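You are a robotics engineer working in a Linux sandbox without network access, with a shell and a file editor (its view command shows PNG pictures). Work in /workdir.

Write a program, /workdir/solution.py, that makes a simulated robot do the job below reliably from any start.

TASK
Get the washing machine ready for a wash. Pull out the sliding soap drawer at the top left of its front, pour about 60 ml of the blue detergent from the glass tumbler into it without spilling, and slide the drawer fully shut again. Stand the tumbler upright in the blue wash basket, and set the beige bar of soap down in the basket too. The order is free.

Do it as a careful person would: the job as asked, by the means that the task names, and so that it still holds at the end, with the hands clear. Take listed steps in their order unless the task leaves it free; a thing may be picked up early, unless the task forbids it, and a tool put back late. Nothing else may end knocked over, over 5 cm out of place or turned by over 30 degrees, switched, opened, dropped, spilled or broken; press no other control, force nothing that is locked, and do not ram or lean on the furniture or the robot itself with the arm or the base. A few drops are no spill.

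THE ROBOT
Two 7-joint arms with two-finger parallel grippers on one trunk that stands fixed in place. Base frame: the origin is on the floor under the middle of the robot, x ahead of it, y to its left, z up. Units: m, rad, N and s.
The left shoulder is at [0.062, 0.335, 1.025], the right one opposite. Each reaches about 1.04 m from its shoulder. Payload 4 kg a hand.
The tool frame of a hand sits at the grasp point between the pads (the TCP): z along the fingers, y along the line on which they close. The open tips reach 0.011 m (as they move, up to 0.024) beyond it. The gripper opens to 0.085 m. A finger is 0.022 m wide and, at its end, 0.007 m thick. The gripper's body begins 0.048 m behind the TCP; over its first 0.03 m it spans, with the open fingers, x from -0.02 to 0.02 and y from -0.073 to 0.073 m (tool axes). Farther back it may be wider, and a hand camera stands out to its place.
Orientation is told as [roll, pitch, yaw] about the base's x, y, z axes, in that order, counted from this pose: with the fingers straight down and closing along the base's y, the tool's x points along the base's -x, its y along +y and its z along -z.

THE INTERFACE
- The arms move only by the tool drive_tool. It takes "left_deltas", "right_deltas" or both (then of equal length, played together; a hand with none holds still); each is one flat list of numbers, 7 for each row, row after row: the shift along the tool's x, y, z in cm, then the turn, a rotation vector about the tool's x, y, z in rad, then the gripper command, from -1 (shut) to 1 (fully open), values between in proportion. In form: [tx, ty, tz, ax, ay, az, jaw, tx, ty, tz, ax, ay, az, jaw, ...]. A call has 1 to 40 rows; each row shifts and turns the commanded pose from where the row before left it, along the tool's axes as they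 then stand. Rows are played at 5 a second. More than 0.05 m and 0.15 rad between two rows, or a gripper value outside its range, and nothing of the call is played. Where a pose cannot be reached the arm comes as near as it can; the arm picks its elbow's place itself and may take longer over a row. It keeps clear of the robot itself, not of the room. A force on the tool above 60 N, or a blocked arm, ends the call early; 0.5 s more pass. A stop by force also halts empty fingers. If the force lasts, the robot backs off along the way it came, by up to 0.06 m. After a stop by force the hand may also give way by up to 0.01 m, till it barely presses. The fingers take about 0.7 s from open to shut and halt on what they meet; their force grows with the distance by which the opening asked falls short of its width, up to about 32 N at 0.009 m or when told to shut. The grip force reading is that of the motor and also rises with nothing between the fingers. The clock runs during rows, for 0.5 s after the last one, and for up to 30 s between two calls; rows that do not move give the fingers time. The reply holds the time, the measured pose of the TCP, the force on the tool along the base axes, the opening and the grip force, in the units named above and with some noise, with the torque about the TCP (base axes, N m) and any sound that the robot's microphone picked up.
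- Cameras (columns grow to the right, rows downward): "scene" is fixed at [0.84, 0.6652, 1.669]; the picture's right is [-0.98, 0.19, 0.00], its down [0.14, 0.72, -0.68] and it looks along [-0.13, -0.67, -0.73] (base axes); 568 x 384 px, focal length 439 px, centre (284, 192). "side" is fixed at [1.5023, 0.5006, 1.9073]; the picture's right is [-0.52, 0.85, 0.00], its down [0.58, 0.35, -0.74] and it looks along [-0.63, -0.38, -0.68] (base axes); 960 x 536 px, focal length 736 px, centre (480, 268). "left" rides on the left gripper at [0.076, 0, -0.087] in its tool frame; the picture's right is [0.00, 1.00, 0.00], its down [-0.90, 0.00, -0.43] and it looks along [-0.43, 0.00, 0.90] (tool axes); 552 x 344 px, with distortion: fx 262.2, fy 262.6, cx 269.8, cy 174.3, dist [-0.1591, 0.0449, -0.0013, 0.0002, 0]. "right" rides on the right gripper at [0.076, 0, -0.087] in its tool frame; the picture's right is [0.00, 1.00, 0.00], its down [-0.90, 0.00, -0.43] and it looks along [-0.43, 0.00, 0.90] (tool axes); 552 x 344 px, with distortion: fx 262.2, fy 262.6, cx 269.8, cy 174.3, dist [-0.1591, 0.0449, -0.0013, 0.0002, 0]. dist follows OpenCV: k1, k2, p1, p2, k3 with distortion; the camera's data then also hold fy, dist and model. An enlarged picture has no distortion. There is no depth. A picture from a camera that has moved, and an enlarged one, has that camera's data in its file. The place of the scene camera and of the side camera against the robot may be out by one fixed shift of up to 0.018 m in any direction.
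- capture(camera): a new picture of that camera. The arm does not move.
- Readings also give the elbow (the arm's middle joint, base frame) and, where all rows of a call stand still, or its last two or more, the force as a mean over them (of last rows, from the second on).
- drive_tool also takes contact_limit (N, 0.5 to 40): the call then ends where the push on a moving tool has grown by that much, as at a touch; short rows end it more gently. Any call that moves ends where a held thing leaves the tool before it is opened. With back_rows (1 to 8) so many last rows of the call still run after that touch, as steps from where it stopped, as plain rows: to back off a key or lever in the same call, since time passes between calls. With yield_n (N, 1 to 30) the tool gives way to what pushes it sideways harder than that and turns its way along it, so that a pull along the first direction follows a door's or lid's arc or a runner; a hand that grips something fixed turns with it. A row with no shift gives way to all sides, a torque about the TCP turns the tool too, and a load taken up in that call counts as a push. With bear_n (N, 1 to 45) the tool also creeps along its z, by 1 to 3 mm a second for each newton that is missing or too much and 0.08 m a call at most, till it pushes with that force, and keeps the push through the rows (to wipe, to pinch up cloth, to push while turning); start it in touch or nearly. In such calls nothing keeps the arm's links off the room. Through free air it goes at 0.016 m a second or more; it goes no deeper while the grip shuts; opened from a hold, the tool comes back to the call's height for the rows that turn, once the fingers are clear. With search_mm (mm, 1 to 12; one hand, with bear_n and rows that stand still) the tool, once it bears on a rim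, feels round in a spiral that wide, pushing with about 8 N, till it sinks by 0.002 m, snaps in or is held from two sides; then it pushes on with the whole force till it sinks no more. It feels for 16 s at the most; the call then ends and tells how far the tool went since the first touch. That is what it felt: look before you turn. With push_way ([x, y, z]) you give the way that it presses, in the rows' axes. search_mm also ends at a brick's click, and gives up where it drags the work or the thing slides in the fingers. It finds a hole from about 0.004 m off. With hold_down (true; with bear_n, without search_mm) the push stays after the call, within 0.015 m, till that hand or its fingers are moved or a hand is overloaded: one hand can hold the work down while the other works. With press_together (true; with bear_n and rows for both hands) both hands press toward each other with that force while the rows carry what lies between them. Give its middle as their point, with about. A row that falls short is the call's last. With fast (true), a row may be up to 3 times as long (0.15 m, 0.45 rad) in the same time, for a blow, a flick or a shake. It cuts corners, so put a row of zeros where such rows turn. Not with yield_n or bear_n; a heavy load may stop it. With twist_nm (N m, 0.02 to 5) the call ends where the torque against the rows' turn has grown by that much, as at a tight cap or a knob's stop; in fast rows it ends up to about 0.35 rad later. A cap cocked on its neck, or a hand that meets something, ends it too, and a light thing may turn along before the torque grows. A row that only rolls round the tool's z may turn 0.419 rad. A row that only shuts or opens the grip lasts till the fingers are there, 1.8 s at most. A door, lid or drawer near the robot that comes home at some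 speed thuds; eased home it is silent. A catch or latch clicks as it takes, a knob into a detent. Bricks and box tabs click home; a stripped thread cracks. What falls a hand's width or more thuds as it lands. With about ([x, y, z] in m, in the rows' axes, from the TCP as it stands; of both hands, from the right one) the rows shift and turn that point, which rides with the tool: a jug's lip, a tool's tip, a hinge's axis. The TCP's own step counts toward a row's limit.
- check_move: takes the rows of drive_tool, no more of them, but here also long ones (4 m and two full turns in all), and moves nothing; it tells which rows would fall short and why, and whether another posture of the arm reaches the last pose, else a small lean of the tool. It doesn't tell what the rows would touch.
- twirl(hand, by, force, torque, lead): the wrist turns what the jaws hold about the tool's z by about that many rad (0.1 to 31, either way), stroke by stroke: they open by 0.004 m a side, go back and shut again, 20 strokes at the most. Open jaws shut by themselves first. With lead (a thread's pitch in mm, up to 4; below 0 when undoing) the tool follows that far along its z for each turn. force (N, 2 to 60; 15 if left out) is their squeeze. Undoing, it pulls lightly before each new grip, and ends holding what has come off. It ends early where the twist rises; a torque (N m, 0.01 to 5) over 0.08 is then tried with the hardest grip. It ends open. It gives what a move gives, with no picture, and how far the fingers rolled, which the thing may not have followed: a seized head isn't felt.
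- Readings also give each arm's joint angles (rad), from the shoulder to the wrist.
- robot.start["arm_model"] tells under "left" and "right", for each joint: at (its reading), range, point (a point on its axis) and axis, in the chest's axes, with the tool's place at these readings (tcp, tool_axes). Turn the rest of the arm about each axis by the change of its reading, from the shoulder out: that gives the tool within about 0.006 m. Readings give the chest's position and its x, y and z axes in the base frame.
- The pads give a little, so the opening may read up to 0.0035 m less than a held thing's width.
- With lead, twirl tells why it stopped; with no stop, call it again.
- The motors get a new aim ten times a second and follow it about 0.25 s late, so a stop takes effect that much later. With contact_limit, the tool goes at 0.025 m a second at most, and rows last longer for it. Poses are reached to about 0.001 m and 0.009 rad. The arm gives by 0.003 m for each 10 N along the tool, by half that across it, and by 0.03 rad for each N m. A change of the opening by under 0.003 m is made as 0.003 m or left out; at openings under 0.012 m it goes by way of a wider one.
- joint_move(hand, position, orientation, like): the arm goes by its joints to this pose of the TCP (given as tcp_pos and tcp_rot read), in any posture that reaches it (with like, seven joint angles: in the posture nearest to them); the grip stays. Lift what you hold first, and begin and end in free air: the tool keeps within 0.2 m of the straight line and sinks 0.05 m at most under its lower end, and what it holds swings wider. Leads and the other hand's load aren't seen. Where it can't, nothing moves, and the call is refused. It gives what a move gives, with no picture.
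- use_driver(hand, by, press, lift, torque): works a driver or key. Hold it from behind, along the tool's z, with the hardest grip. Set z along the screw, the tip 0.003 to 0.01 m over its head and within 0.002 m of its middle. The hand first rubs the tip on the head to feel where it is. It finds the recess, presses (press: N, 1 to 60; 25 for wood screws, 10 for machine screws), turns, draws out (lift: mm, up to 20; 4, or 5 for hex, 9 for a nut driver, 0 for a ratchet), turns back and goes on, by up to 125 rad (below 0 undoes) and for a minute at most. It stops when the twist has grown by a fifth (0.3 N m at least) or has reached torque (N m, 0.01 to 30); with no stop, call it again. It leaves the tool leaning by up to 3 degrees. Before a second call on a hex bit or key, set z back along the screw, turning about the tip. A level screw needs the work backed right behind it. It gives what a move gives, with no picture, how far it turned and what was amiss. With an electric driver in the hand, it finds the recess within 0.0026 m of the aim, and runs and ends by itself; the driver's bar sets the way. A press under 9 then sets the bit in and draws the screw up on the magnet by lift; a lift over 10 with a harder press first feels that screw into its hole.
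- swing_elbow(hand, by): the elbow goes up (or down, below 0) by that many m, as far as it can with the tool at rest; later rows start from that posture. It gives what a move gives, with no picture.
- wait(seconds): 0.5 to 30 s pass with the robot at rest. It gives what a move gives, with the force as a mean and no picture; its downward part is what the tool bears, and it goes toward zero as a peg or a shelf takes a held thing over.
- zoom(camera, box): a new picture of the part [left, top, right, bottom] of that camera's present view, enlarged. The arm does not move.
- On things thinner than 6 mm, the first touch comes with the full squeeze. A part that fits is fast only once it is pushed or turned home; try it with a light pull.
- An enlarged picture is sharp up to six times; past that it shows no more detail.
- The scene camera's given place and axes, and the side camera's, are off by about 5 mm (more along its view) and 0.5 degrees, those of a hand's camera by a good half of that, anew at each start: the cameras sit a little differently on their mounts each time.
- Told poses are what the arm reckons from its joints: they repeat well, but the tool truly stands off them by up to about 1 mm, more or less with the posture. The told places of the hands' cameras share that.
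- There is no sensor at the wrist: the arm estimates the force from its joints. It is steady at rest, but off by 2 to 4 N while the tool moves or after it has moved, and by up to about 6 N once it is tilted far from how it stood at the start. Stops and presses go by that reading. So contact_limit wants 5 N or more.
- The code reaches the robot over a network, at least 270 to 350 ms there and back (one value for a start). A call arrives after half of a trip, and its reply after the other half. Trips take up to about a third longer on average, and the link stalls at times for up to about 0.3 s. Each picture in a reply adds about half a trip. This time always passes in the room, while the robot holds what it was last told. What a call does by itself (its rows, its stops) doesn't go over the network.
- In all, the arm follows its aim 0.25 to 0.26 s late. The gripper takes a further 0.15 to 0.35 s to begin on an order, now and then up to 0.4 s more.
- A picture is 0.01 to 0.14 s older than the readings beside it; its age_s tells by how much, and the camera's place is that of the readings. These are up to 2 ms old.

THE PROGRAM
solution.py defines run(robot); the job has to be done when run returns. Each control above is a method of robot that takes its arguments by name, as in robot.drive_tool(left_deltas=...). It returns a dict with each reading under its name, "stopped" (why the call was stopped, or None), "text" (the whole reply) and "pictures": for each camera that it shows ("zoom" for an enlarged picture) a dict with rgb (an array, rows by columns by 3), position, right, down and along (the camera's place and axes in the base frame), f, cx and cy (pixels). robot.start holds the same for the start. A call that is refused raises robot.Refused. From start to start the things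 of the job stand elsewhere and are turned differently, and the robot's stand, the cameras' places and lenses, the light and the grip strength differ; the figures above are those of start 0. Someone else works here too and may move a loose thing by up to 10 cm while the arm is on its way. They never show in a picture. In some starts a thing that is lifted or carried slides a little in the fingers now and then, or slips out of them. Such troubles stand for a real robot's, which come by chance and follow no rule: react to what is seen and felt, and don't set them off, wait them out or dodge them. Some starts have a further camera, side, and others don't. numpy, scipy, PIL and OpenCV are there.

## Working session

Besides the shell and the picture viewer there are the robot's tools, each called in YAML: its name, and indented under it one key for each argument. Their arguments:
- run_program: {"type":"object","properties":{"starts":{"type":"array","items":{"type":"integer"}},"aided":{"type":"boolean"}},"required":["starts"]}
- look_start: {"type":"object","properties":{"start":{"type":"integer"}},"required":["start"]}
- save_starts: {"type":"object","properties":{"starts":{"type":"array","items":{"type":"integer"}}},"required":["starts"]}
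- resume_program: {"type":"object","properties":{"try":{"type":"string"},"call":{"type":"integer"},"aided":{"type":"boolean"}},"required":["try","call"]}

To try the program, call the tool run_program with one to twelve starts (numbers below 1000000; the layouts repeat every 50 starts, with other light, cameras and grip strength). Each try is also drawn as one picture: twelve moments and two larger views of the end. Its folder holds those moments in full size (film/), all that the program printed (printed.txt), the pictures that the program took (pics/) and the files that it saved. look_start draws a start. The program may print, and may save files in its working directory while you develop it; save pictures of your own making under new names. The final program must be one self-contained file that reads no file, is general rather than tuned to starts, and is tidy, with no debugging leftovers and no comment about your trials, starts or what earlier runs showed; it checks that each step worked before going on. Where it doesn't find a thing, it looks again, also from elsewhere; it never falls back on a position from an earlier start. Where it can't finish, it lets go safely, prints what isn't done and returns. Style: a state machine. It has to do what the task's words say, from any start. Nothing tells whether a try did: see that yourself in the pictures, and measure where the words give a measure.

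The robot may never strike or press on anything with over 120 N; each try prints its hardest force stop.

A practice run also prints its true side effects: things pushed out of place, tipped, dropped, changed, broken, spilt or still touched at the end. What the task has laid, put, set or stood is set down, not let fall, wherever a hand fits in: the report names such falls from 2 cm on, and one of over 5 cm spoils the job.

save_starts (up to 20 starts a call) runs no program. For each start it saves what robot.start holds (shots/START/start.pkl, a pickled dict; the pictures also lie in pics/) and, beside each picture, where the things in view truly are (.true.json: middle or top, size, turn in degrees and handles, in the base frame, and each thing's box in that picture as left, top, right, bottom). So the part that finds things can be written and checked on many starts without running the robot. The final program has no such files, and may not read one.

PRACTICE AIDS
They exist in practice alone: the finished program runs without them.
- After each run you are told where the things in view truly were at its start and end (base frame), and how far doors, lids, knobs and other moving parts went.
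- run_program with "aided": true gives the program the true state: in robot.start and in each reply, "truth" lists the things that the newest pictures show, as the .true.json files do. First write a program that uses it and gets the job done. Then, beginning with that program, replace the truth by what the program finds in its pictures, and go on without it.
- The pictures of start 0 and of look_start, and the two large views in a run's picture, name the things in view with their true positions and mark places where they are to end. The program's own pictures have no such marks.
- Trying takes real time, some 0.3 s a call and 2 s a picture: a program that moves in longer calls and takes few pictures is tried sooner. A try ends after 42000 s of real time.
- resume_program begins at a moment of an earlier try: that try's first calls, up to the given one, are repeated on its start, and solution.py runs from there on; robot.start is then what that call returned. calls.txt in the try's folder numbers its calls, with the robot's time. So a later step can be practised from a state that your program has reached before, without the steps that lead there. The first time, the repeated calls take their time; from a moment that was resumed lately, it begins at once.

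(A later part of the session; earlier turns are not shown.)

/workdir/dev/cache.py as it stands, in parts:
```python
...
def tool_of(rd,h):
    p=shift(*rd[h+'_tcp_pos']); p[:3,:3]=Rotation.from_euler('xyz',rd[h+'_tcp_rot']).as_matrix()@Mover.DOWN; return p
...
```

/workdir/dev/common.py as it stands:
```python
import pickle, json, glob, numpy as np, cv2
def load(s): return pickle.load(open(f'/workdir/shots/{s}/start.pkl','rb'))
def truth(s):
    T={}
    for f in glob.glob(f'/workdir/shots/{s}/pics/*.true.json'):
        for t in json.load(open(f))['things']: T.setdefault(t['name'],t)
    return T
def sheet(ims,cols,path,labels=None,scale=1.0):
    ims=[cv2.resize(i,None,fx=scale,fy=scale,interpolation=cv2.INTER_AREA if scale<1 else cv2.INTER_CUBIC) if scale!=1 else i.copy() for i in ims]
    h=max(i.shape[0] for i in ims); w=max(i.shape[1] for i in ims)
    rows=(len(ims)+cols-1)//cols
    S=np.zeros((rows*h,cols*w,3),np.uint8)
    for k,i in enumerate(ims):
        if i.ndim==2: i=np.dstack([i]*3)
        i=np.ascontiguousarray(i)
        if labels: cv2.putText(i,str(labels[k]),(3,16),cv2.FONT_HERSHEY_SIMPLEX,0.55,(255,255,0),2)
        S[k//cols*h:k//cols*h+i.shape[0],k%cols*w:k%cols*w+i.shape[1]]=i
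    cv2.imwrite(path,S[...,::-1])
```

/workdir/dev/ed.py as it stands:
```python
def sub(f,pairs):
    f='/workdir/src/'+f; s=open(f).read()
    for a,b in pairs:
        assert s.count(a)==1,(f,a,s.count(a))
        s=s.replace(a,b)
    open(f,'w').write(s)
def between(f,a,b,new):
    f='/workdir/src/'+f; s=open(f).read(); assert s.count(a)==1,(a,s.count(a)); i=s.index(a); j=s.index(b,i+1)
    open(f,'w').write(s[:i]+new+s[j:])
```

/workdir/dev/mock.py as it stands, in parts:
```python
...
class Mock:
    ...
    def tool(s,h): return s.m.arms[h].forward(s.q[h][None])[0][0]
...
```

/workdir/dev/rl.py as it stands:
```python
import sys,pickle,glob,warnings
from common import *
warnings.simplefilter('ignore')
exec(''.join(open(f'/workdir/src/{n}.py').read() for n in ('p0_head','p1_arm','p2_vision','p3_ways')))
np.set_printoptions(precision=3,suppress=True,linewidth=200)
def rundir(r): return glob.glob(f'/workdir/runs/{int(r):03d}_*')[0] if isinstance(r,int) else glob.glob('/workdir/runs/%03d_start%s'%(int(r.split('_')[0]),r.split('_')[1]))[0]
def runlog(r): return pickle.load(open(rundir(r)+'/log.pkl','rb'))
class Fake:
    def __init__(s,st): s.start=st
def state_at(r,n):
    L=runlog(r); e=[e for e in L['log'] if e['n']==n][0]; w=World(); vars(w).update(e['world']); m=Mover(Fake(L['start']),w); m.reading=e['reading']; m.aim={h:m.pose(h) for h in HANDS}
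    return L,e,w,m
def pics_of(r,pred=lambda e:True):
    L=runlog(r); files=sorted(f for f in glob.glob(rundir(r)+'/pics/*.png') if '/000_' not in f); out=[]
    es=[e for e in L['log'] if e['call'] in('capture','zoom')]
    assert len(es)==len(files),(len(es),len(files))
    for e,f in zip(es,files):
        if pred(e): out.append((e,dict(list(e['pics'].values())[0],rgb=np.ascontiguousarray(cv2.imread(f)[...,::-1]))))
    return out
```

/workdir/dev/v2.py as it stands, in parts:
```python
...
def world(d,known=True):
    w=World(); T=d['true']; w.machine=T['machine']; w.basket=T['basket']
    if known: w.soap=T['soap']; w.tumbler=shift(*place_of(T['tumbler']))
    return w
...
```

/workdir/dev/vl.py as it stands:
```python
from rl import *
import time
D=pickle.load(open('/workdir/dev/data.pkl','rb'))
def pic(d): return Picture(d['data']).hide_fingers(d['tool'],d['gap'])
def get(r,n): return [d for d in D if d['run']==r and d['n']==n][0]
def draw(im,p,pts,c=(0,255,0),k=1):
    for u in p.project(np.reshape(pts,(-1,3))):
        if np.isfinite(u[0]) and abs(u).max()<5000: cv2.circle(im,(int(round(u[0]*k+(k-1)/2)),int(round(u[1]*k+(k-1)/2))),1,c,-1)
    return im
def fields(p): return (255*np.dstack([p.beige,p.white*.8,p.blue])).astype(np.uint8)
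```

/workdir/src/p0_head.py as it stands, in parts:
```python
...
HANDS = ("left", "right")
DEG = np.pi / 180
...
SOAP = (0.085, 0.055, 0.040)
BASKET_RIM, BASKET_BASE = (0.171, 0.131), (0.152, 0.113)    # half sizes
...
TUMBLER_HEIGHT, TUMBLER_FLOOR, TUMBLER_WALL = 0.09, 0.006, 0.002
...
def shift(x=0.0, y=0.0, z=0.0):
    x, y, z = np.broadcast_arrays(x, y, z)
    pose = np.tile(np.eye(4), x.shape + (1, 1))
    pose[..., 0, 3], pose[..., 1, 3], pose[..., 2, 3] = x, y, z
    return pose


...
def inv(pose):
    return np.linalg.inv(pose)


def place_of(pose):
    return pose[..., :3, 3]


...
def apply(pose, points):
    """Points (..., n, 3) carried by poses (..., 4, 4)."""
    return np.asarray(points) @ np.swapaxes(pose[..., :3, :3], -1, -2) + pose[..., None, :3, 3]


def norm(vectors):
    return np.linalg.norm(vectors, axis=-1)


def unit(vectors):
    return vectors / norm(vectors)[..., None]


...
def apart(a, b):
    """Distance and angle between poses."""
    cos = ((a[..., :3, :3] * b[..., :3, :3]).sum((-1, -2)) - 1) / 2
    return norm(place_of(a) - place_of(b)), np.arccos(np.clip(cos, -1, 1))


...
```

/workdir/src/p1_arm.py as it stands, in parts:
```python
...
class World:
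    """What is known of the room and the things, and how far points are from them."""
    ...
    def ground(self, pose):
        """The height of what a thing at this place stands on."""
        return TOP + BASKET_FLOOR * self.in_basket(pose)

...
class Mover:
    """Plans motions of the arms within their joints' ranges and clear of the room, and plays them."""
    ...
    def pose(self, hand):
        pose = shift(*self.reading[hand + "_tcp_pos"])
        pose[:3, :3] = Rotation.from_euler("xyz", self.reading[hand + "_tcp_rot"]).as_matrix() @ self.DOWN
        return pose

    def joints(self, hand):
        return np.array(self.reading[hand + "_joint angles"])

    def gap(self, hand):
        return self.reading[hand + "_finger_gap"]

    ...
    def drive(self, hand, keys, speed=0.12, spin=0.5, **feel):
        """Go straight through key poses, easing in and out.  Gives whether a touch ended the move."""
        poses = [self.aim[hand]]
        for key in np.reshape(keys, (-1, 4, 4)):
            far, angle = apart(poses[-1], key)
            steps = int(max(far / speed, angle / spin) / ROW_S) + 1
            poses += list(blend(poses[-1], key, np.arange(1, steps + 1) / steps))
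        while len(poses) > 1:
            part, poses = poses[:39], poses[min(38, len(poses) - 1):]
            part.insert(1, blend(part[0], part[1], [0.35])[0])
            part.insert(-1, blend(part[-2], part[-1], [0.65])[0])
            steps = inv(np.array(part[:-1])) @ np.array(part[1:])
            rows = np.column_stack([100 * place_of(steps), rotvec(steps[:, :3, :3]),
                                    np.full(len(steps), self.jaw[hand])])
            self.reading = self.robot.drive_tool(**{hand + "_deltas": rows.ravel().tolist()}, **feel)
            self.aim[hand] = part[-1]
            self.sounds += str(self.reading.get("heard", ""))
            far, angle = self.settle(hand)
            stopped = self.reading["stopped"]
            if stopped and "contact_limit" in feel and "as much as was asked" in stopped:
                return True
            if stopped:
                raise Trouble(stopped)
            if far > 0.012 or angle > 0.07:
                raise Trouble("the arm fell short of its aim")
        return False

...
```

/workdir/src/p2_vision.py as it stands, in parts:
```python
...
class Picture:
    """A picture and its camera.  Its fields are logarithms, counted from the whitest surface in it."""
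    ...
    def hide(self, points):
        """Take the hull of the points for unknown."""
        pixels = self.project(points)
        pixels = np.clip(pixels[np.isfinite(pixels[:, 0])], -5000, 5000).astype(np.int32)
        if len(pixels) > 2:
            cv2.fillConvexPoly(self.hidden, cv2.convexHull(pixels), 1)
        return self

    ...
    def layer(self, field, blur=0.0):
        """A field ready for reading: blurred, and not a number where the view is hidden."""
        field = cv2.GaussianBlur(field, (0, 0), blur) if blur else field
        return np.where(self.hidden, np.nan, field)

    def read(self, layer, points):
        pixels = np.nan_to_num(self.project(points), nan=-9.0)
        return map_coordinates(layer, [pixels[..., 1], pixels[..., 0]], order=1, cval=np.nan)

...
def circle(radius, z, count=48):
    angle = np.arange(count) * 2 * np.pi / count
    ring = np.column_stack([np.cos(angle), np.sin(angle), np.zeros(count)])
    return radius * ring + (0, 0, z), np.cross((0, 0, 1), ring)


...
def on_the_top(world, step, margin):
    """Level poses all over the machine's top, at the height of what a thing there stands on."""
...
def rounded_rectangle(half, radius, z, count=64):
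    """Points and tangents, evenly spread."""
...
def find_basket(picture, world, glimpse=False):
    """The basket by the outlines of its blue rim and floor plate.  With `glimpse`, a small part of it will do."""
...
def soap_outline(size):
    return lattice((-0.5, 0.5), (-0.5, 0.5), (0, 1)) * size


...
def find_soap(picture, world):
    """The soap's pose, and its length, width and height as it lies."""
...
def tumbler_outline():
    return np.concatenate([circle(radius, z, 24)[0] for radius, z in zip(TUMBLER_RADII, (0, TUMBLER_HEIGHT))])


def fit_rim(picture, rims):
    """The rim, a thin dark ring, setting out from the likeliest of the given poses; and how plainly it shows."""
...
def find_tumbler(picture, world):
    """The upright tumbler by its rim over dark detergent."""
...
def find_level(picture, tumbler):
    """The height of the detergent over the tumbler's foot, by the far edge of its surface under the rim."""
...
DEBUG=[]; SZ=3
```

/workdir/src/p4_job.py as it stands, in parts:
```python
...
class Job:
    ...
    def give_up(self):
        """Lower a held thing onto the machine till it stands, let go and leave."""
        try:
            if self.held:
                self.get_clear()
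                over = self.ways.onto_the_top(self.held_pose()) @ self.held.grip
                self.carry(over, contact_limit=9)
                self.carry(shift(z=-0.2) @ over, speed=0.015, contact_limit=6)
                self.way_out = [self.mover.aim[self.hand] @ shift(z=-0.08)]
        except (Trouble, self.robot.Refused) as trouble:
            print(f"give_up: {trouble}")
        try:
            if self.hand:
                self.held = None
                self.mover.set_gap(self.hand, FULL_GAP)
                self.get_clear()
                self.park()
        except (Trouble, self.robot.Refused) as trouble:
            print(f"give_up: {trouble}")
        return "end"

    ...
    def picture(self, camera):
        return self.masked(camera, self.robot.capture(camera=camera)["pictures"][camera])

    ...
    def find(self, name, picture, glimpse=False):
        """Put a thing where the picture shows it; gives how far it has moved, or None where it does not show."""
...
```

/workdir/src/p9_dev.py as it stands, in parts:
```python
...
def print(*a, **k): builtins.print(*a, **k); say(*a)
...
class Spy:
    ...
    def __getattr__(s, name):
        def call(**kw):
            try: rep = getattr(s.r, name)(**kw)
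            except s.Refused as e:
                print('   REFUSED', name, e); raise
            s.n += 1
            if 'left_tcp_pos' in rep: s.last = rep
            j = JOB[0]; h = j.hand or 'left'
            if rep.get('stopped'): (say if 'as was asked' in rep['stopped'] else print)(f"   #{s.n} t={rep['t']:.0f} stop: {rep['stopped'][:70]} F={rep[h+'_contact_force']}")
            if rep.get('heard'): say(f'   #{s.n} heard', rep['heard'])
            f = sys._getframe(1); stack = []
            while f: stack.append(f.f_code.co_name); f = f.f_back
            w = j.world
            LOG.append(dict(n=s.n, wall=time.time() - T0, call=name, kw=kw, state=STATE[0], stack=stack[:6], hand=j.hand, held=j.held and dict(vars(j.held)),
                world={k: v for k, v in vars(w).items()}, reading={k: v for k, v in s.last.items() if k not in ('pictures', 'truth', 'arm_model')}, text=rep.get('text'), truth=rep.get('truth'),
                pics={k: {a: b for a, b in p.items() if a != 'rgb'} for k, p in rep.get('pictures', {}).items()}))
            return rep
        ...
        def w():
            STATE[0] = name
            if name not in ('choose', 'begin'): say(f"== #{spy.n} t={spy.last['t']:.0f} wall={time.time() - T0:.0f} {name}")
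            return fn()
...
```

```bash
cd /workdir/dev; python - <<'E'
from rl import *
L=runlog('15_55')
for e in L['log']:
    if e['n'] in (104,105,106,107,108,127,128):
        h=e['hand']; r=e['reading']; print(e['n'],e['call'],len(list(e['kw'].values())[0])//7 if e['call']=='drive_tool' else '',e['kw'].get('contact_limit'),np.round(r[h+'_joint angles'],2),r[h+'_contact_force'],r[h+'_finger_gap'],place_of(inv(e['world']['machine'])@shift(*r[h+'_tcp_pos']))); print('    ',e['text'][:330].replace('\n',' '))
E
sed -n '/open_drawer/,/ pour/p' ../runs/015_start98/detail.txt | cut -c1-120 | head -40
```

```text
104 drive_tool 37 18 [ 0.9   1.05 -0.44  1.8  -1.03 -0.95 -0.94] [-0.3, 4.1, -3.1] 0.0 [-0.042 -0.004  0.762]
     t: 268.3 left_tcp_pos: [0.1694, 0.6303, 1.2001] left_tcp_rot: [-0.002, 0.345, -1.921] left_contact_force: [-0.3, 2.1, -1.6] left_ft_torque: [-0.15, -0.3, -0.23] left_finger_gap: 0.0548 left_gripper_force: 0.1 left_joint angles: [-1.171, -0.229, 0.037, 1.618, 0.014, 1.405, -0.012] left_elbow: [0.0182, 0.245, 1.4349] right_tcp_pos
105 drive_tool 19 18 [ 0.87  1.05 -0.42  1.77 -1.03 -0.9  -0.91] [-2.2, 2.2, -0.2] 0.0 [-0.027 -0.003  0.762]
     t: 273.3 left_tcp_pos: [0.1693, 0.6303, 1.2001] left_tcp_rot: [-0.002, 0.345, -1.921] left_contact_force: [-0.3, 2.2, -1.3] left_ft_torque: [-0.13, -0.27, -0.15] left_finger_gap: 0.0548 left_gripper_force: 0.1 left_joint angles: [-1.171, -0.229, 0.037, 1.618, 0.014, 1.405, -0.012] left_elbow: [0.0182, 0.245, 1.4349] right_tcp_po
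106 drive_tool 16 28 [ 0.87  1.05 -0.42  1.77 -1.01 -0.9  -0.92] [-25.2, -4.7, 5.2] 0.0 [-0.023 -0.003  0.762]
     t: 277.3 left_tcp_pos: [0.1688, 0.6302, 1.2002] left_tcp_rot: [-0.002, 0.347, -1.921] left_contact_force: [-0.3, 2.2, -1.2] left_ft_torque: [-0.13, -0.28, -0.15] left_finger_gap: 0.0548 left_gripper_force: 0.1 left_joint angles: [-1.171, -0.229, 0.037, 1.618, 0.014, 1.405, -0.012] left_elbow: [0.0182, 0.245, 1.4349] right_tcp_po
107 drive_tool 1 None [ 0.87  1.05 -0.42  1.78 -1.01 -0.9  -0.93] [-0.9, 4.6, -4.0] 0.0311 [-0.026 -0.003  0.761]
     t: 279.7 left_tcp_pos: [0.1694, 0.6304, 1.2] left_tcp_rot: [-0.002, 0.345, -1.921] left_contact_force: [-0.5, 2.8, -1.5] left_mean force: [-0.5, 2.82, -1.52] left_ft_torque: [-0.26, -0.28, -0.17] left_finger_gap: 0.0548 left_gripper_force: 0.0 left_joint angles: [-1.171, -0.229, 0.037, 1.618, 0.014, 1.405, -0.012] left_elbow: [0
108 drive_tool 22 None [ 1.09  0.64 -0.68  1.86 -1.61 -1.18 -0.64] [-0.1, -0.2, -3.4] 0.03 [-0.199 -0.005  0.96 ]
     t: 284.9 left_tcp_pos: [0.1694, 0.6304, 1.2] left_tcp_rot: [-0.002, 0.345, -1.921] left_contact_force: [-0.2, 2.9, -1.3] left_ft_torque: [-0.29, -0.26, -0.18] left_finger_gap: 0.0548 left_gripper_force: 0.0 left_joint angles: [-1.171, -0.229, 0.037, 1.618, 0.014, 1.405, -0.012] left_elbow: [0.0182, 0.245, 1.4349] right_tcp_pos: 
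127 drive_tool 20 18 [ 0.86  1.05 -0.43  1.77  2.12  0.9  -0.91] [-14.0, -1.3, 1.3] 0.0 [-0.023 -0.005  0.762]
     t: 344.1 left_tcp_pos: [0.1691, 0.6305, 1.2002] left_tcp_rot: [0.003, 0.349, -1.922] left_contact_force: [-0.9, 1.9, 0.5] left_ft_torque: [-0.06, -0.31, -0.1] left_finger_gap: 0.0847 left_gripper_force: 0.0 left_joint angles: [-1.183, -0.229, 0.035, 1.62, 0.005, 1.401, -0.002] left_elbow: [0.0192, 0.2439, 1.4351] right_tcp_pos: 
128 drive_tool 14 28 [ 0.86  1.05 -0.43  1.77  2.12  0.89 -0.9 ] [-33.7, -10.4, 8.1] 0.0 [-0.023 -0.005  0.762]
     t: 347.8 left_tcp_pos: [0.1684, 0.6303, 1.2005] left_tcp_rot: [0.003, 0.349, -1.922] left_contact_force: [-0.9, 1.9, 0.6] left_ft_torque: [-0.08, -0.31, -0.11] left_finger_gap: 0.0847 left_gripper_force: 0.0 left_joint angles: [-1.183, -0.229, 0.035, 1.62, 0.005, 1.401, -0.002] left_elbow: [0.0192, 0.2439, 1.4351] right_tcp_pos:
== #43 t=105 wall=215 open_drawer
   plan left cost 0.2 hd 0 dip -0
   #56 t=145 stop: stopped in row 13 (left hand): the force on the tool changed by as muc F=[-5.6, -0.1, -2.6]
   touch True tips at -0.0015
== #63 t=164 wall=322 take_to_pour
== #63 t=164 wall=322 gauge_from_afar
   plan right cost 0.2 hd 60 dip 35
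   #71 tumbler none [0.15 0.13 0.88]
   plan right cost 4.7 hd 0 dip 21
   #75 tumbler none [0.07 0.06 3.25]
   plan right cost 7.3 hd 45 dip 29
   #79 tumbler none [ 0.19  0.12 -2.  ]
gauge_from_afar: the level of the detergent is not to be seen
== #79 t=203 wall=395 recover
== #80 t=205 wall=398 find_things
   #81 basket none [33. 27. 65. -1.]
   #81 tumbler none [0.12 0.11 4.87]
   plan right cost 0.4 hd 45 dip 35
   #84 basket [ 1.009 -0.117] 73 moved 6 [ 57. 100.  68.  -4.]
   #84 tumbler none [ 0.19  0.12 -0.37]
   plan left cost 2.4 hd -15 dip 45
   #92 tumbler [0.884 0.114] 0 moved 462 [ 0.32  0.13 -8.62]
== #92 t=233 wall=453 gauge_from_afar
   plan left cost 0.1 hd 0 dip 35
   #95 tumbler [0.879 0.116] 0 moved 6 [0.4 0.  0. ]
100 ml in the tumbler, 0 ml poured
```

View /workdir/runs/015_start55/film.png

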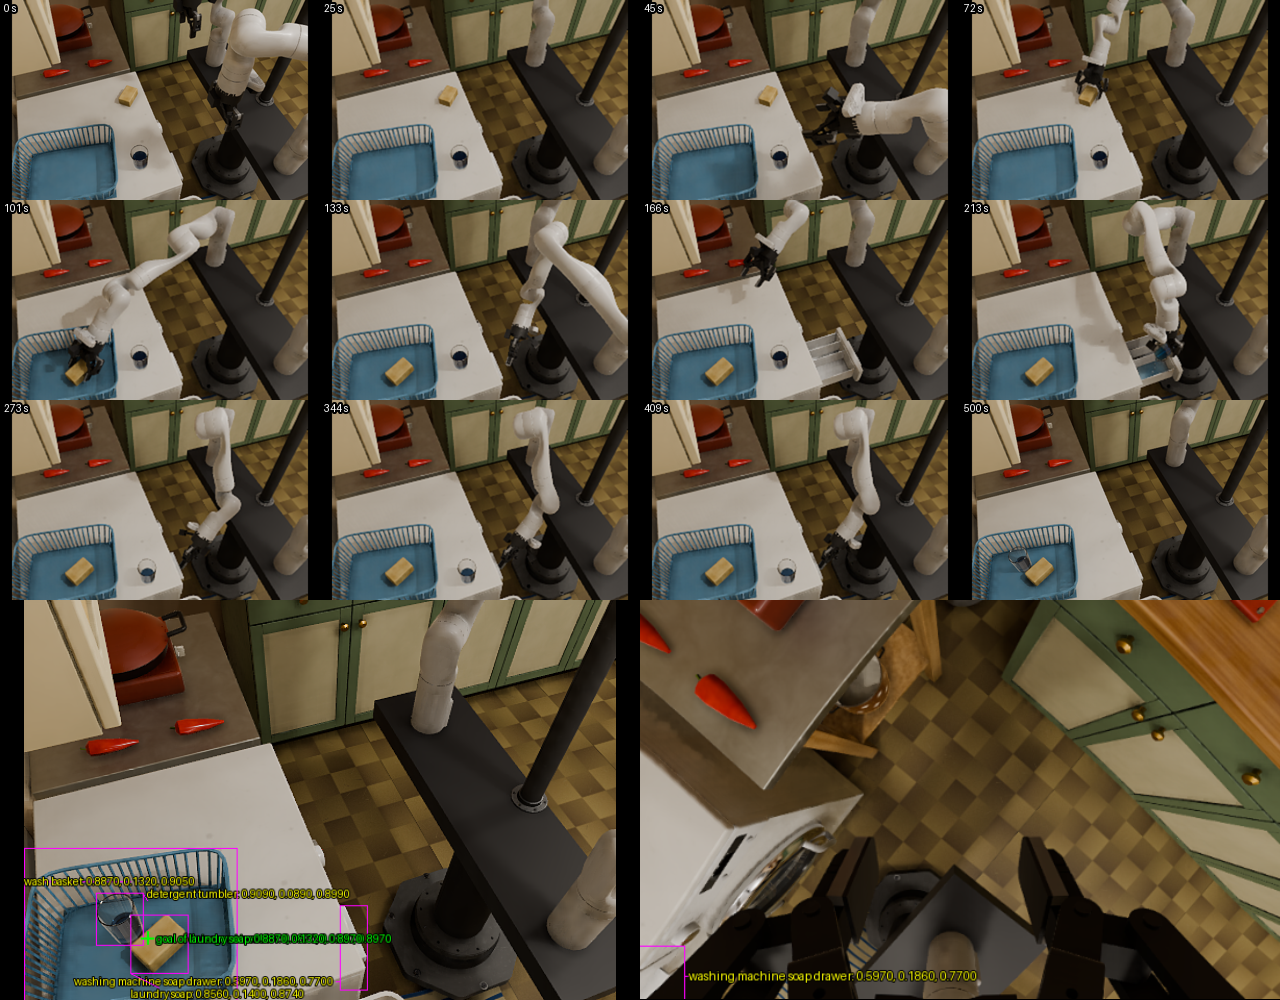

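```bash
cd /workdir/dev; python - <<'E'
from rl import *
import re
L=runlog('15_55')
for e in L['log']:
    if e['n'] in (105,106,107,108,109):
        h=e['hand']; r=e['reading']; t=e['text']; i=t.find('chest axes'); 
        print(e['n'],e['call'],r['stopped'],'|',t[i+60:][:400].replace('\n',' '))
        if e['call']=='drive_tool':
            rows=np.reshape(list(e['kw'].values())[0],(-1,7)); P=prev.copy() if e['n']>105 else None
            now=shift(*r[h+'_tcp_pos']); now[:3,:3]=Rotation.from_euler('xyz',r[h+'_tcp_rot']).as_matrix()@Mover.DOWN
            if P is not None:
                for x in rows:
                    st=shift(*x[:3]/100); st[:3,:3]=Rotation.from_rotvec(x[3:6]).as_matrix(); P=P@st
                print('   from measured',place_of(inv(e['world']['machine'])@P),'got',place_of(inv(e['world']['machine'])@now),apart(P,now))
            prev=now
E
head -30 ../runs/015_start98/detail.txt | cut -c1-110 | grep -v plan; grep " tumbler " ../runs/015_start98/detail.txt | head -6 | cut -c1-100
```

```text
105 drive_tool stopped in row 19 (right hand): the force on the tool changed by as much as was asked; the commanded pose now lies on the row's line, as far along as the tool got | 0.0, 1.0]] stopped in row 19 (right hand): the force on the tool changed by as much as was asked; the commanded pose now lies on the row's line, as far along as the tool got
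106 drive_tool None | 7, -0.0002, 1.0]] heard: click
   from measured [-0.005 -0.004  0.762] got [-0.023 -0.003  0.762] (np.float64(0.017757293326332423), np.float64(0.012087103606331953))
107 drive_tool None | 0]]
   from measured [-0.023 -0.003  0.762] got [-0.026 -0.003  0.761] (np.float64(0.0032264531609803348), np.float64(0.003746464427435766))
108 drive_tool None | 0]]
   from measured [-0.218 -0.005  0.962] got [-0.199 -0.005  0.96 ] (np.float64(0.018424778733046043), np.float64(0.02789441559331795))
109 drive_tool None | 0]]
   from measured [-0.199 -0.005  0.96 ] got [-0.2   -0.005  0.96 ] (np.float64(0.00022360679774995434), np.float64(0.003004662700619304))
== #0 t=0 wall=0 survey
   #0 find_machine_roughly [0.77  0.212] -46.9 [4.94 2.5 ]
   #7 find_machine_roughly [0.773 0.21 ] -47.3 [9.22 4.74]
== #7 t=20 wall=39 measure_machine
   #11 find_machine [0.764 0.21 ] -44.3 [1.2  0.98 0.82]
== #11 t=31 wall=55 find_things
   #12 basket none [31. 39. 91.  5.]
   #12 soap [ 0.614 -0.127] 31 moved 0 [0.84 0.48 0.43]
   #12 tumbler [0.882 0.118] 0 moved 0 [ 0.36  0.   -5.37]
   #19 basket [ 1.011 -0.116] 73 moved 0 [ 59. 100.  61.  -4.]
== #19 t=50 wall=89 take_for_basket
   #22 soap [ 0.612 -0.127] 30 moved 2 [0.79 0.44 0.55]
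   #22 basket none [31. 11. 32.  6.]
   #22 tumbler [ 0.982 -0.335] 0 moved 464 [ 0.31  0.25 -0.13]
   #24 soap [ 0.612 -0.127] 30 moved 0 [0.8  0.43 0.52]
   #24 basket none [31. 11. 34.  6.]
   #24 tumbler [ 0.982 -0.337] 0 moved 3 [ 0.32  0.   -1.  ]
   #26 soap [ 0.613 -0.126] 31 moved 2 [0.8  0.45 0.65]
   #28 soap [ 0.612 -0.127] 30 moved 1 [0.82 0.52 0.78]
   #31 in hand [-7. -1.  8.] [0.63] gap 0.0524 F 10
   #33 in hand [-1.  0.  2.] [0.63] gap 0.0524 F 11
   #35 in hand [-1.  0.  1.] [0.64] gap 0.0524 F 10
== #35 t=82 wall=154 stow
   #12 tumbler [0.882 0.118] 0 moved 0 [ 0.36  0.   -5.37]
   #22 tumbler [ 0.982 -0.335] 0 moved 464 [ 0.31  0.25 -0.13]
   #24 tumbler [ 0.982 -0.337] 0 moved 3 [ 0.32  0.   -1.  ]
   #43 tumbler none [ 0.07  0.   -9.13]
   #71 tumbler none [0.15 0.13 0.88]
   #75 tumbler none [0.07 0.06 3.25]
```

```bash
cd /workdir/dev; cat > x3.py <<'E'
from vl import *
def look(r,ns,name='tumbler'):
    out=[]; L=runlog(r); E={e['n']:e for e in L['log']}
    for e,p in pics_of(r,lambda e:e['n'] in ns):
        P=Picture(p); im=p['rgb'].copy(); w=E[e['n']+1]['world']
        if w[name] is not None: draw(im,P,apply(w[name],tumbler_outline()[::2]),(255,0,0))
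        cv2.putText(im,f"{r} #{e['n']}",(4,16),0,.5,(0,255,0),1); out.append(im)
    return out
ims=look('15_98',(12,22,92))+look('15_55',(110,132,152))
cv2.imwrite('a.png',np.vstack([np.hstack(ims[:3]),np.hstack(ims[3:])])[...,::-1])
E
python x3.py
```

```text
(no output)
```

View /workdir/dev/a.png

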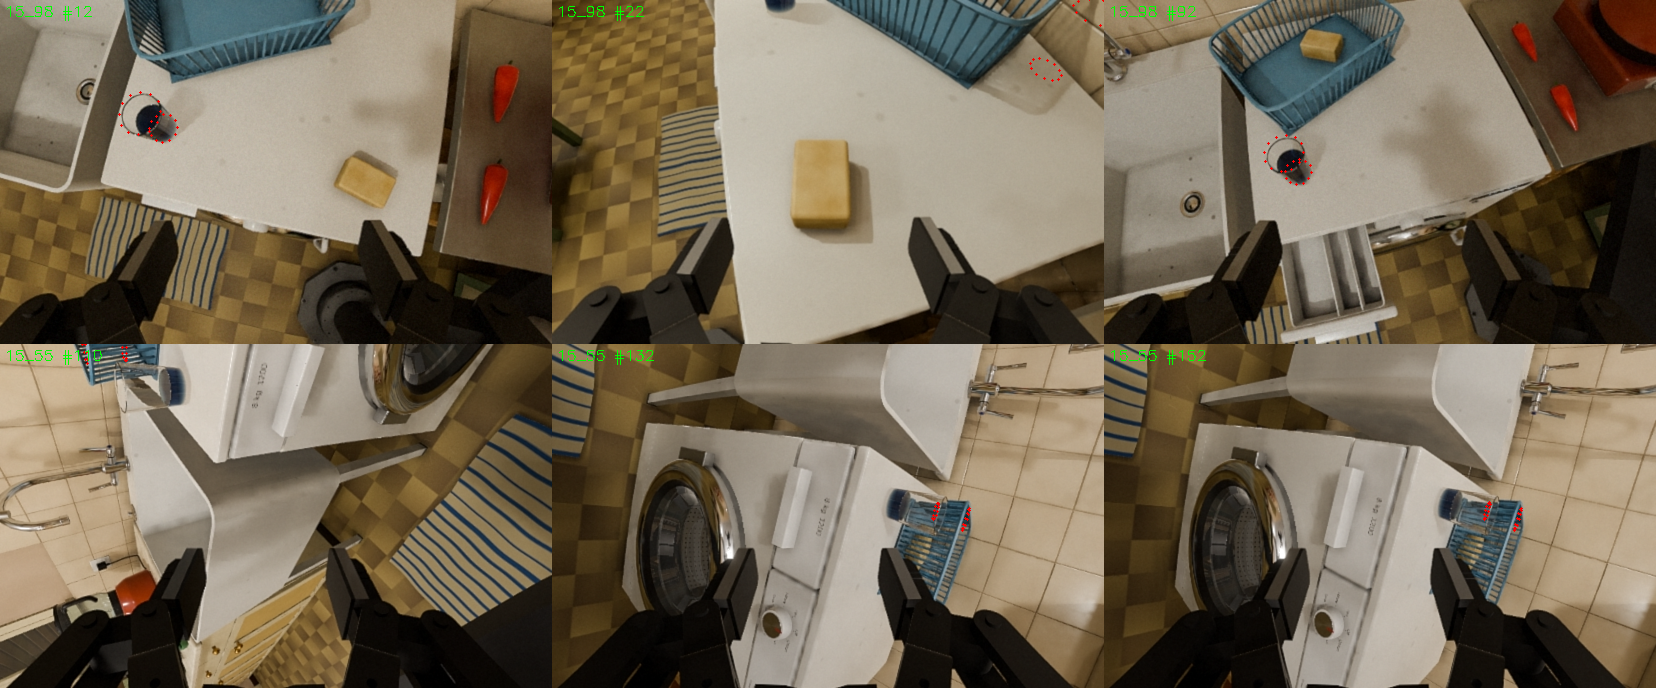

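```bash
cd /workdir/dev; cat > cache2.py <<'E'
"""Adds pictures of unaided runs to data.pkl; the 'truth' is the program's own last estimate before each pick-up."""
from rl import *
from cache import tool_of
def items(r):
    L=runlog(r); log=L['log']; P={e['n']:p for e,p in pics_of(r)}; out=[]; cur={k:log[-1]['world'][k] for k in('machine','basket','soap','tumbler')}; true={}; blank={k:False for k in cur}
    for e in log[::-1]:
        for k in('soap','tumbler'):
            if e['held'] and e['held']['name']==k: blank[k]=True
            elif blank[k] and e['world'][k] is not None: cur[k]=e['world'][k]; blank[k]=False
        true[e['n']]=dict(cur)
    for e in log:
        if e['n'] in P and e['kw']['camera'] in HANDS:
            h=e['kw']['camera']; tool=tool_of(e['reading'],h); key=(e['call'],tuple(tool[:3].round(2).ravel()))
            if key in [o['key'] for o in out[-6:]]: continue
            out.append(dict(key=key,run=r,n=e['n'],call=e['call'],state=e['state'],stack=e['stack'],hand=h,tool=tool,gap=e['reading'][h+'_finger_gap'],held=e['held'],world=e['world'],data=P[e['n']],true=true[e['n']]))
    return out
D=pickle.load(open('data.pkl','rb'))
for r in sys.argv[1:]:
    it=items(r); print(r,len(it)); D=[d for d in D if d['run']!=r]+it
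pickle.dump(D,open('data.pkl','wb'))
E
python cache2.py 15_50 15_53 15_55 15_64 15_81 15_98 | tr '\n' ' '
cat > x4.py <<'E'
from vl import *
rows=[]
for d in D:
    if d['call']=='zoom' or d['held'] and d['held']['name']=='tumbler': continue
    p=pic(d); t=shift(*place_of(d['true']['tumbler']))
    if np.isfinite(p.read(p.layer(p.light),apply(t,tumbler_outline()[24:]))).mean()<.8: continue
    ray=unit(place_of(p.pose)-place_of(t)-(0,0,.09)); disc=np.concatenate([circle(.016,0,12)[0],circle(.008,0,6)[0]])
    v=p.read(p.layer(p.light),apply(t@shift(z=np.arange(.016,.07,.004)),disc)); w=p.read(p.layer(p.warm),apply(t@shift(z=np.arange(.016,.07,.004)),disc))
    m=np.nan_to_num(np.nanpercentile(v,80,axis=1),nan=0); i=m.argmin()
    rows.append((m[i],np.nanmedian(w[i]),np.arcsin(ray[2])/DEG,d['run'],d['n'],d['state']))
rows.sort(reverse=True); print(len(rows))
for r in rows[:14]: print(np.round(r[:3],2),r[3:])
print('warm',np.percentile([r[1] for r in rows if np.isfinite(r[1])],[0,10,50,90,97,100]),'light',np.percentile([r[0] for r in rows],[0,10,50,90]))
for r in sorted(rows,key=lambda r:r[2])[:16]: print(np.round(r[:3],2),r[3:],end=' ')
E
python x4.py
```

```text
15_50 36 15_53 43 15_55 39 15_64 51 15_81 50 15_98 40 130
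[-0.69 -0.21 51.15] ('15_98', 149, 'take_for_basket')
[-0.7  -0.28 47.32] ('15_50', 122, 'take_for_basket')
[-0.76 -0.18 48.24] ('15_50', 118, 'take_for_basket')
[-0.81 -0.12 51.19] ('12_48', 155, 'take_tumbler')
[-0.82 -0.23 44.12] ('15_50', 120, 'take_for_basket')
[-0.83 -0.29 54.16] ('12_48', 153, 'take_tumbler')
[-0.84 -0.24 54.98] ('15_98', 147, 'take_for_basket')
[-0.95 -0.11 51.6 ] ('15_64', 171, 'take_for_basket')
[-0.98 -0.11 54.05] ('15_64', 169, 'take_for_basket')
[-1.03 -0.45 54.68] ('15_98', 151, 'take_for_basket')
[-1.07 -0.3  51.1 ] ('15_81', 137, 'take_for_basket')
[-1.08 -0.13 53.84] ('15_81', 135, 'take_for_basket')
[-1.1  -0.2  54.19] ('12_1', 187, 'take_tumbler')
[-1.1  -0.41 55.09] ('15_64', 173, 'take_for_basket')
warm [-0.815 -0.524 -0.255  0.042  0.108  0.136] light [-1.841 -1.618 -1.451 -1.098]
[-1.47 -0.52  8.09] ('12_1', 143, 'find_things') [-1.48 -0.5   8.26] ('12_1', 152, 'find_things') [-1.16 -0.44  9.48] ('15_55', 132, 'find_things') [-1.12 -0.42  9.74] ('15_55', 152, 'find_things') [-1.29 -0.57 10.63] ('15_55', 110, 'find_things') [-1.38 -0.21 30.84] ('15_64', 49, 'find_things') [-1.7  -0.11 32.55] ('15_98', 95, 'gauge_from_afar') [-1.54 -0.   33.65] ('15_81', 93, 'take_to_pour') [-1.64  0.05 33.84] ('12_31', 48, 'take_tumbler_to_pour') [-1.54  0.11 34.01] ('12_48', 107, 'take_tumbler_to_pour') [-1.57  0.   34.04] ('15_50', 70, 'take_to_pour') [-1.65  0.06 34.15] ('15_53', 110, 'take_to_pour') [-1.59  0.02 34.16] ('15_98', 100, 'take_to_pour') [-1.54 -0.24 34.16] ('15_55', 68, 'take_to_pour') [-1.65  0.02 34.45] ('11_2', 60, 'take_tumbler_to_pour') [-1.59 -0.09 34.48] ('12_1', 105, 'take_tumbler_to_pour') 
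```

```bash
cd /workdir/dev; python - <<'E'
from ed import *
between('p2_vision.py','def find_tumbler(','def find_level(','''def find_tumbler(picture, world):
    """The upright tumbler by its rim, seen from well above, over a dark pool of detergent."""
    light = picture.layer(picture.light, 1)
    pools = np.array([circle(0.014, z, 8)[0] for z in (0.018, 0.028, 0.038, 0.048)])

    def likely(rims):
        dark = picture.read(light, place_of(rims)[:, None, None] + pools - (0, 0, TUMBLER_HEIGHT)) < -0.5
        return (unit(place_of(picture.pose) - place_of(rims))[:, 2] > 0.42) & (dark.mean(2).max(1) > 0.7)

    anywhere = on_the_top(world, 0.0025, 0.02) @ shift(z=TUMBLER_HEIGHT)
    anywhere = anywhere[likely(anywhere)]
    near = anywhere[:0]
    if world.tumbler is not None:
        near = anywhere[norm((place_of(anywhere) - place_of(world.tumbler))[:, :2]) < 0.015]
    for rims in filter(len, (near, anywhere)):
        rim, score = fit_rim(picture, rims)
        height = rim[2, 3] - TUMBLER_HEIGHT - world.ground(rim)
        DEBUG[-1] = np.r_[DEBUG[-1], 1000 * height]
        if score > 0.28 and abs(height) < 0.02 and likely(rim[None])[0]:
            return shift(*place_of(rim)[:2], world.ground(rim))
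    return None


''')
E
cat > v10.py <<'E'
from vl import *
what=sys.argv[1]; part=int(sys.argv[2]); ok=[]; junk=[]
for d in D[part::2]:
    if d['call']=='zoom': continue
    p=pic(d); T=d['true']; w=World(); w.machine=T['machine']; w.basket=T['basket']; DEBUG.clear(); held=d['held'] and d['held']['name']
    if held==what or d['run'] in('12_1','12_7','12_48') and d['n']>24 and what=='soap': continue
    if held: p.hide(apply(d['tool']@inv(d['held']['grip']),tumbler_outline() if held=='tumbler' else soap_outline(SOAP)))
    t=T[what] if what!='tumbler' else shift(*place_of(T[what]))
    pts=apply(t,{'tumbler':tumbler_outline()[24:],'soap':soap_outline(SOAP),'basket':rounded_rectangle(BASKET_RIM,.05,.11)[0]}[what]); vis=np.isfinite(p.read(p.layer(p.light),pts)).mean()
    m=find_tumbler(p,w) if what=='tumbler' else find_soap(p,w)[0] if what=='soap' else find_basket(p,w)
    sc=DEBUG[-1].round(2) if DEBUG else np.zeros(1); tag=f"{d['run']} {d['n']} {d['state'][-6:]} vis {vis:.2f} {sc}"
    if m is None:
        if vis>.9: print('MISS',tag)
        elif vis<.1: junk.append(sc[0] if what!='soap' else sc.max())
    else:
        e=norm((place_of(m)-place_of(t))[:2])
        if e>.012: print('FALSE',tag,round(e*1000))
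        else: ok.append((sc[0],1000*e))
print('ok',len(ok),np.percentile(ok,[0,5,50,95,100],axis=0).T,'junk',np.sort(junk)[-5:])
E
cat > par.sh <<'E'
#!/bin/bash
OMP_NUM_THREADS=1 timeout 560 python $1 $2 0 > p1.txt 2>&1 & OMP_NUM_THREADS=1 timeout 560 python $1 $2 1 > p2.txt 2>&1; wait; cat p1.txt p2.txt | cut -c1-200
E
chmod +x par.sh; ./par.sh v10.py tumbler; ./par.sh v10.py soap; ./par.sh v10.py basket
```

```text
MISS 12_1 143 things vis 1.00 [0.]
MISS 15_53 22 things vis 1.00 [ 0.26  0.13 -7.25]
MISS 15_64 11 achine vis 1.00 [ 0.15  0.03 -6.88]
MISS 15_64 21 things vis 1.00 [ 0.1   0.08 -7.5 ]
MISS 15_64 49 things vis 1.00 [0.18 0.12 1.13]
MISS 15_64 60 things vis 1.00 [  0.15   0.09 -25.75]
MISS 15_81 12 things vis 1.00 [0.22 0.13 1.25]
MISS 15_81 30 things vis 1.00 [0.19 0.12 3.  ]
MISS 15_98 19 things vis 1.00 [  0.21   0.14 -16.63]
MISS 15_98 84 things vis 1.00 [ 0.19  0.12 -0.37]
ok 57 [[ 0.3    0.378  0.6    0.952  0.99 ]
 [ 0.     0.     2.358  6.797 11.55 ]] junk [0.19 0.19 0.2  0.22 0.24]
MISS 12_1 152 things vis 1.00 [0.]
MISS 15_50 17 things vis 1.00 [0.17 0.13 1.  ]
MISS 15_53 17 things vis 1.00 [0.2  0.13 7.88]
FALSE 15_53 28 things vis 1.00 [ 0.28  0.1  -6.25] 13
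MISS 15_53 49 things vis 1.00 [ 0.26  0.11 -2.75]
MISS 15_55 110 things vis 1.00 [0.]
MISS 15_55 132 things vis 1.00 [0.]
MISS 15_55 152 things vis 1.00 [0.]
MISS 15_64 15 things vis 1.00 [ 0.22  0.11 10.25]
MISS 15_64 56 things vis 1.00 [0.2  0.16 1.37]
ok 61 [[0.3   0.32  0.57  0.98  0.99 ]
 [0.    0.    2.281 5.837 8.541]] junk [0.2  0.21 0.23 0.23 0.23]
MISS 11_2 56 o_pour vis 1.00 [ 0.14  0.13 -0.35]
MISS 11_2 60 o_pour vis 1.00 [ 0.21  0.14 -0.26]
MISS 11_2 89 gauge vis 1.00 [ 0.22  0.14 -0.27]
FALSE 11_2 112 umbler vis 0.88 [0.3  0.3  0.53] 52
MISS 12_31 50 o_pour vis 1.00 [ 0.3   0.25 -0.02]
MISS 12_31 57 pour vis 1.00 [0.3  0.16 0.09]
MISS 12_31 72 gauge vis 1.00 [0.36 0.19 0.06]
MISS 12_31 89 umbler vis 1.00 [-0.01 -0.03  0.04]
MISS 12_31 96 umbler vis 1.00 [0.44 0.43 0.18]
FALSE 15_50 10 achine vis 0.50 [0.74 0.61 0.46] 73
FALSE 15_50 20 basket vis 0.88 [0.86 0.44 0.52] 74
MISS 15_50 66 o_pour vis 1.00 [-0.04 -0.08 -0.13]
MISS 15_50 70 o_pour vis 1.00 [ 0.02 -0.01 -0.19]
MISS 15_50 75 o_pour vis 1.00 [ 0.03 -0.04 -0.15]
MISS 15_50 79 o_pour vis 1.00 [-0.12 -0.18  0.06]
MISS 15_50 94 gauge vis 1.00 [ 0.23  0.12 -0.25]
MISS 15_50 101 gauge vis 1.00 [-0.16 -0.04 -0.06]
FALSE 15_50 122 basket vis 0.88 [0.58 0.41 0.35] 26
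FALSE 15_50 127 basket vis 0.62 [0.68 0.62 0.62] 23
FALSE 15_53 10 achine vis 0.75 [0.69 0.45 0.57] 12
MISS 15_53 112 o_pour vis 1.00 [ 0.16  0.09 -0.16]
MISS 15_53 117 o_pour vis 1.00 [ 0.23  0.06 -0.11]
MISS 15_53 121 pour vis 1.00 [ 0.29  0.16 -0.3 ]
MISS 15_53 136 gauge vis 1.00 [-0.03  0.08 -0.31]
FALSE 15_53 160 basket vis 0.75 [0.52 0.51 0.56] 25
FALSE 15_53 165 basket vis 0.50 [0.04 0.53 0.44] 31
MISS 15_53 169 basket vis 1.00 [0.5  0.6  0.31]
MISS 15_55 70 o_pour vis 1.00 [-0.08 -0.07 -0.39]
MISS 15_55 75 o_pour vis 1.00 [-0.17 -0.16 -0.27]
MISS 15_55 79 pour vis 1.00 [0.]
MISS 15_55 94 gauge vis 1.00 [-0.    0.01 -0.33]
MISS 15_55 118 things vis 1.00 [0.37 0.43 0.22]
MISS 15_55 138 things vis 1.00 [0.37 0.42 0.22]
MISS 15_55 162 basket vis 1.00 [0.41 0.39 0.16]
FALSE 15_55 166 basket vis 0.75 [0.73 0.71 0.59] 25
FALSE 15_55 171 basket vis 0.75 [0.63 0.64 0.46] 20
FALSE 15_64 86 stow vis 1.00 [0.91 0.46 0.54] 20
MISS 15_64 103 things vis 1.00 [0.41 0.49 0.37]
MISS 15_64 130 o_pour vis 1.00 [ 0.19  0.05 -0.  ]
MISS 15_64 135 o_pour vis 1.00 [ 0.28  0.1  -0.04]
MISS 15_64 139 pour vis 1.00 [ 0.01  0.14 -0.27]
MISS 15_64 154 gauge vis 1.00 [0.14 0.11 0.23]
MISS 15_64 171 basket vis 1.00 [ 0.06 -0.13 -0.13]
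FALSE 15_64 176 basket vis 0.88 [0.6  0.35 0.48] 43
FALSE 15_64 180 basket vis 1.00 [0.57 0.54 0.21] 27
MISS 15_81 89 o_pour vis 1.00 [0.09 0.17 0.06]
MISS 15_81 93 o_pour vis 1.00 [ 0.39  0.41 -0.12]
MISS 15_81 98 o_pour vis 1.00 [ 0.38  0.12 -0.05]
MISS 15_81 102 o_pour vis 1.00 [ 0.23  0.21 -0.23]
MISS 15_81 117 gauge vis 1.00 [ 0.25  0.09 -0.2 ]
MISS 15_81 124 gauge vis 1.00 [-0.03  0.03 -0.23]
MISS 15_81 135 basket vis 1.00 [ 0.16  0.15 -0.03]
MISS 15_81 144 basket vis 1.00 [-0.02  0.06  0.17]
MISS 15_98 84 things vis 1.00 [0.36 0.47 0.26]
MISS 15_98 98 o_pour vis 1.00 [ 0.06 -0.03 -0.13]
MISS 15_98 102 o_pour vis 1.00 [ 0.13  0.04 -0.13]
MISS 15_98 107 o_pour vis 1.00 [ 0.02 -0.05 -0.24]
MISS 15_98 111 pour vis 1.00 [ 0.25  0.18 -0.23]
MISS 15_98 126 gauge vis 1.00 [ 0.22 -0.01 -0.21]
MISS 15_98 158 basket vis 1.00 [0.47 0.51 0.23]
ok 56 [[ 0.52   0.56   0.79   0.9    0.94 ]
 [ 0.     0.065  1.64   8.771 11.199]] junk [0.   0.   0.   0.22 0.5 ]
MISS 11_2 110 umbler vis 1.00 [0.25 0.18 0.03]
MISS 12_31 44 o_pour vis 1.00 [ 0.14  0.1  -0.2 ]
MISS 12_31 48 o_pour vis 1.00 [ 0.31  0.19 -0.04]
MISS 12_31 55 o_pour vis 1.00 [ 0.35  0.2  -0.01]
MISS 12_31 70 gauge vis 1.00 [ 0.3   0.17 -0.12]
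MISS 12_31 77 gauge vis 1.00 [ 0.25  0.24 -0.18]
MISS 12_31 87 umbler vis 1.00 [ 0.14  0.1  -0.08]
MISS 12_31 91 umbler vis 1.00 [-0.01 -0.04  0.07]
FALSE 15_50 17 things vis 1.00 [0.61 0.56 0.48] 75
MISS 15_50 72 o_pour vis 1.00 [ 0.07 -0.01 -0.25]
MISS 15_50 77 o_pour vis 1.00 [-0.1   0.02 -0.15]
MISS 15_50 81 pour vis 1.00 [ 0.22  0.11 -0.3 ]
MISS 15_50 96 gauge vis 1.00 [-0.12 -0.09 -0.02]
FALSE 15_50 125 basket vis 0.62 [0.7  0.72 0.57] 86
MISS 15_53 106 o_pour vis 1.00 [ 0.05  0.1  -0.29]
MISS 15_53 110 o_pour vis 1.00 [ 0.16  0.11 -0.19]
MISS 15_53 115 o_pour vis 1.00 [ 0.37  0.07 -0.18]
MISS 15_53 119 o_pour vis 1.00 [ 0.23  0.07 -0.08]
MISS 15_53 134 gauge vis 1.00 [ 0.28  0.16 -0.3 ]
MISS 15_53 141 gauge vis 1.00 [-0.09 -0.07 -0.27]
MISS 15_53 158 basket vis 1.00 [0.48 0.51 0.31]
FALSE 15_53 162 basket vis 0.62 [0.56 0.61 0.47] 21
MISS 15_55 64 o_pour vis 1.00 [ 0.18  0.2  -0.  ]
MISS 15_55 68 o_pour vis 1.00 [-0.05 -0.12 -0.37]
MISS 15_55 73 o_pour vis 1.00 [ 0.03 -0.03 -0.31]
MISS 15_55 77 o_pour vis 1.00 [-0.19 -0.23 -0.17]
MISS 15_55 92 gauge vis 1.00 [0.]
MISS 15_55 99 gauge vis 1.00 [-0.16 -0.21 -0.18]
FALSE 15_55 164 basket vis 0.75 [0.67 0.64 0.48] 18
FALSE 15_55 169 basket vis 0.50 [0.15 0.39 0.6 ] 39
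MISS 15_55 173 basket vis 1.00 [0.41 0.44 0.2 ]
FALSE 15_64 94 things vis 1.00 [0.52 0.53 0.43] 21
MISS 15_64 124 o_pour vis 1.00 [-0.12 -0.19 -0.1 ]
MISS 15_64 128 o_pour vis 1.00 [ 0.14  0.04 -0.03]
MISS 15_64 133 o_pour vis 1.00 [ 0.25  0.11 -0.03]
MISS 15_64 137 o_pour vis 1.00 [ 0.16  0.13 -0.03]
MISS 15_64 152 gauge vis 1.00 [ 0.01  0.15 -0.25]
MISS 15_64 159 gauge vis 1.00 [ 0.01  0.   -0.22]
MISS 15_64 169 basket vis 1.00 [ 0.2   0.08 -0.03]
MISS 15_64 173 basket vis 1.00 [-0.07  0.04 -0.11]
FALSE 15_64 178 basket vis 0.88 [0.19 0.51 0.6 ] 42
MISS 15_81 95 o_pour vis 1.00 [0.41 0.37 0.02]
MISS 15_81 100 o_pour vis 1.00 [ 0.29  0.25 -0.15]
MISS 15_81 104 pour vis 1.00 [ 0.21  0.1  -0.19]
MISS 15_81 119 gauge vis 1.00 [0.28 0.26 0.1 ]
MISS 15_81 137 basket vis 1.00 [-0.06  0.07  0.17]
MISS 15_81 146 basket vis 1.00 [0.45 0.5  0.27]
MISS 15_98 71 m_afar vis 1.00 [-0.15 -0.21 -0.21]
MISS 15_98 79 m_afar vis 1.00 [ 0.17  0.06 -0.12]
MISS 15_98 92 things vis 1.00 [0.42 0.39 0.19]
MISS 15_98 100 o_pour vis 1.00 [ 0.16  0.08 -0.18]
MISS 15_98 105 o_pour vis 1.00 [ 0.24  0.12 -0.15]
MISS 15_98 109 o_pour vis 1.00 [-0.03 -0.05 -0.03]
MISS 15_98 124 gauge vis 1.00 [ 0.25  0.18 -0.21]
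MISS 15_98 131 gauge vis 1.00 [ 0.07  0.06 -0.32]
MISS 15_98 147 basket vis 1.00 [0.26 0.3  0.17]
FALSE 15_98 160 stow vis 0.25 [0.35 0.44 0.65] 15
ok 61 [[-0.01   0.58   0.78   0.91   0.94 ]
 [ 0.     0.055  1.762  6.589  8.786]] junk [0.   0.   0.   0.   0.21]
MISS 12_1 143 things vis 1.00 [ 32. 100.  70.   3.]
MISS 15_64 49 things vis 1.00 [ 40. 100.  54.   3.]
ok 42 [[36.    38.1   58.    73.95  75.   ]
 [ 0.     0.83   4.197  8.449  9.466]] junk [27. 27. 30. 36. 38.]
MISS 15_64 15 things vis 1.00 [ 47. 100.  57.   3.]
MISS 15_64 124 o_pour vis 1.00 [ 48. 100.  59.   7.]
ok 50 [[35.    36.    53.5   75.55  79.   ]
 [ 0.679  1.244  3.861  8.555 10.692]] junk [27. 32. 33. 35. 38.]
```

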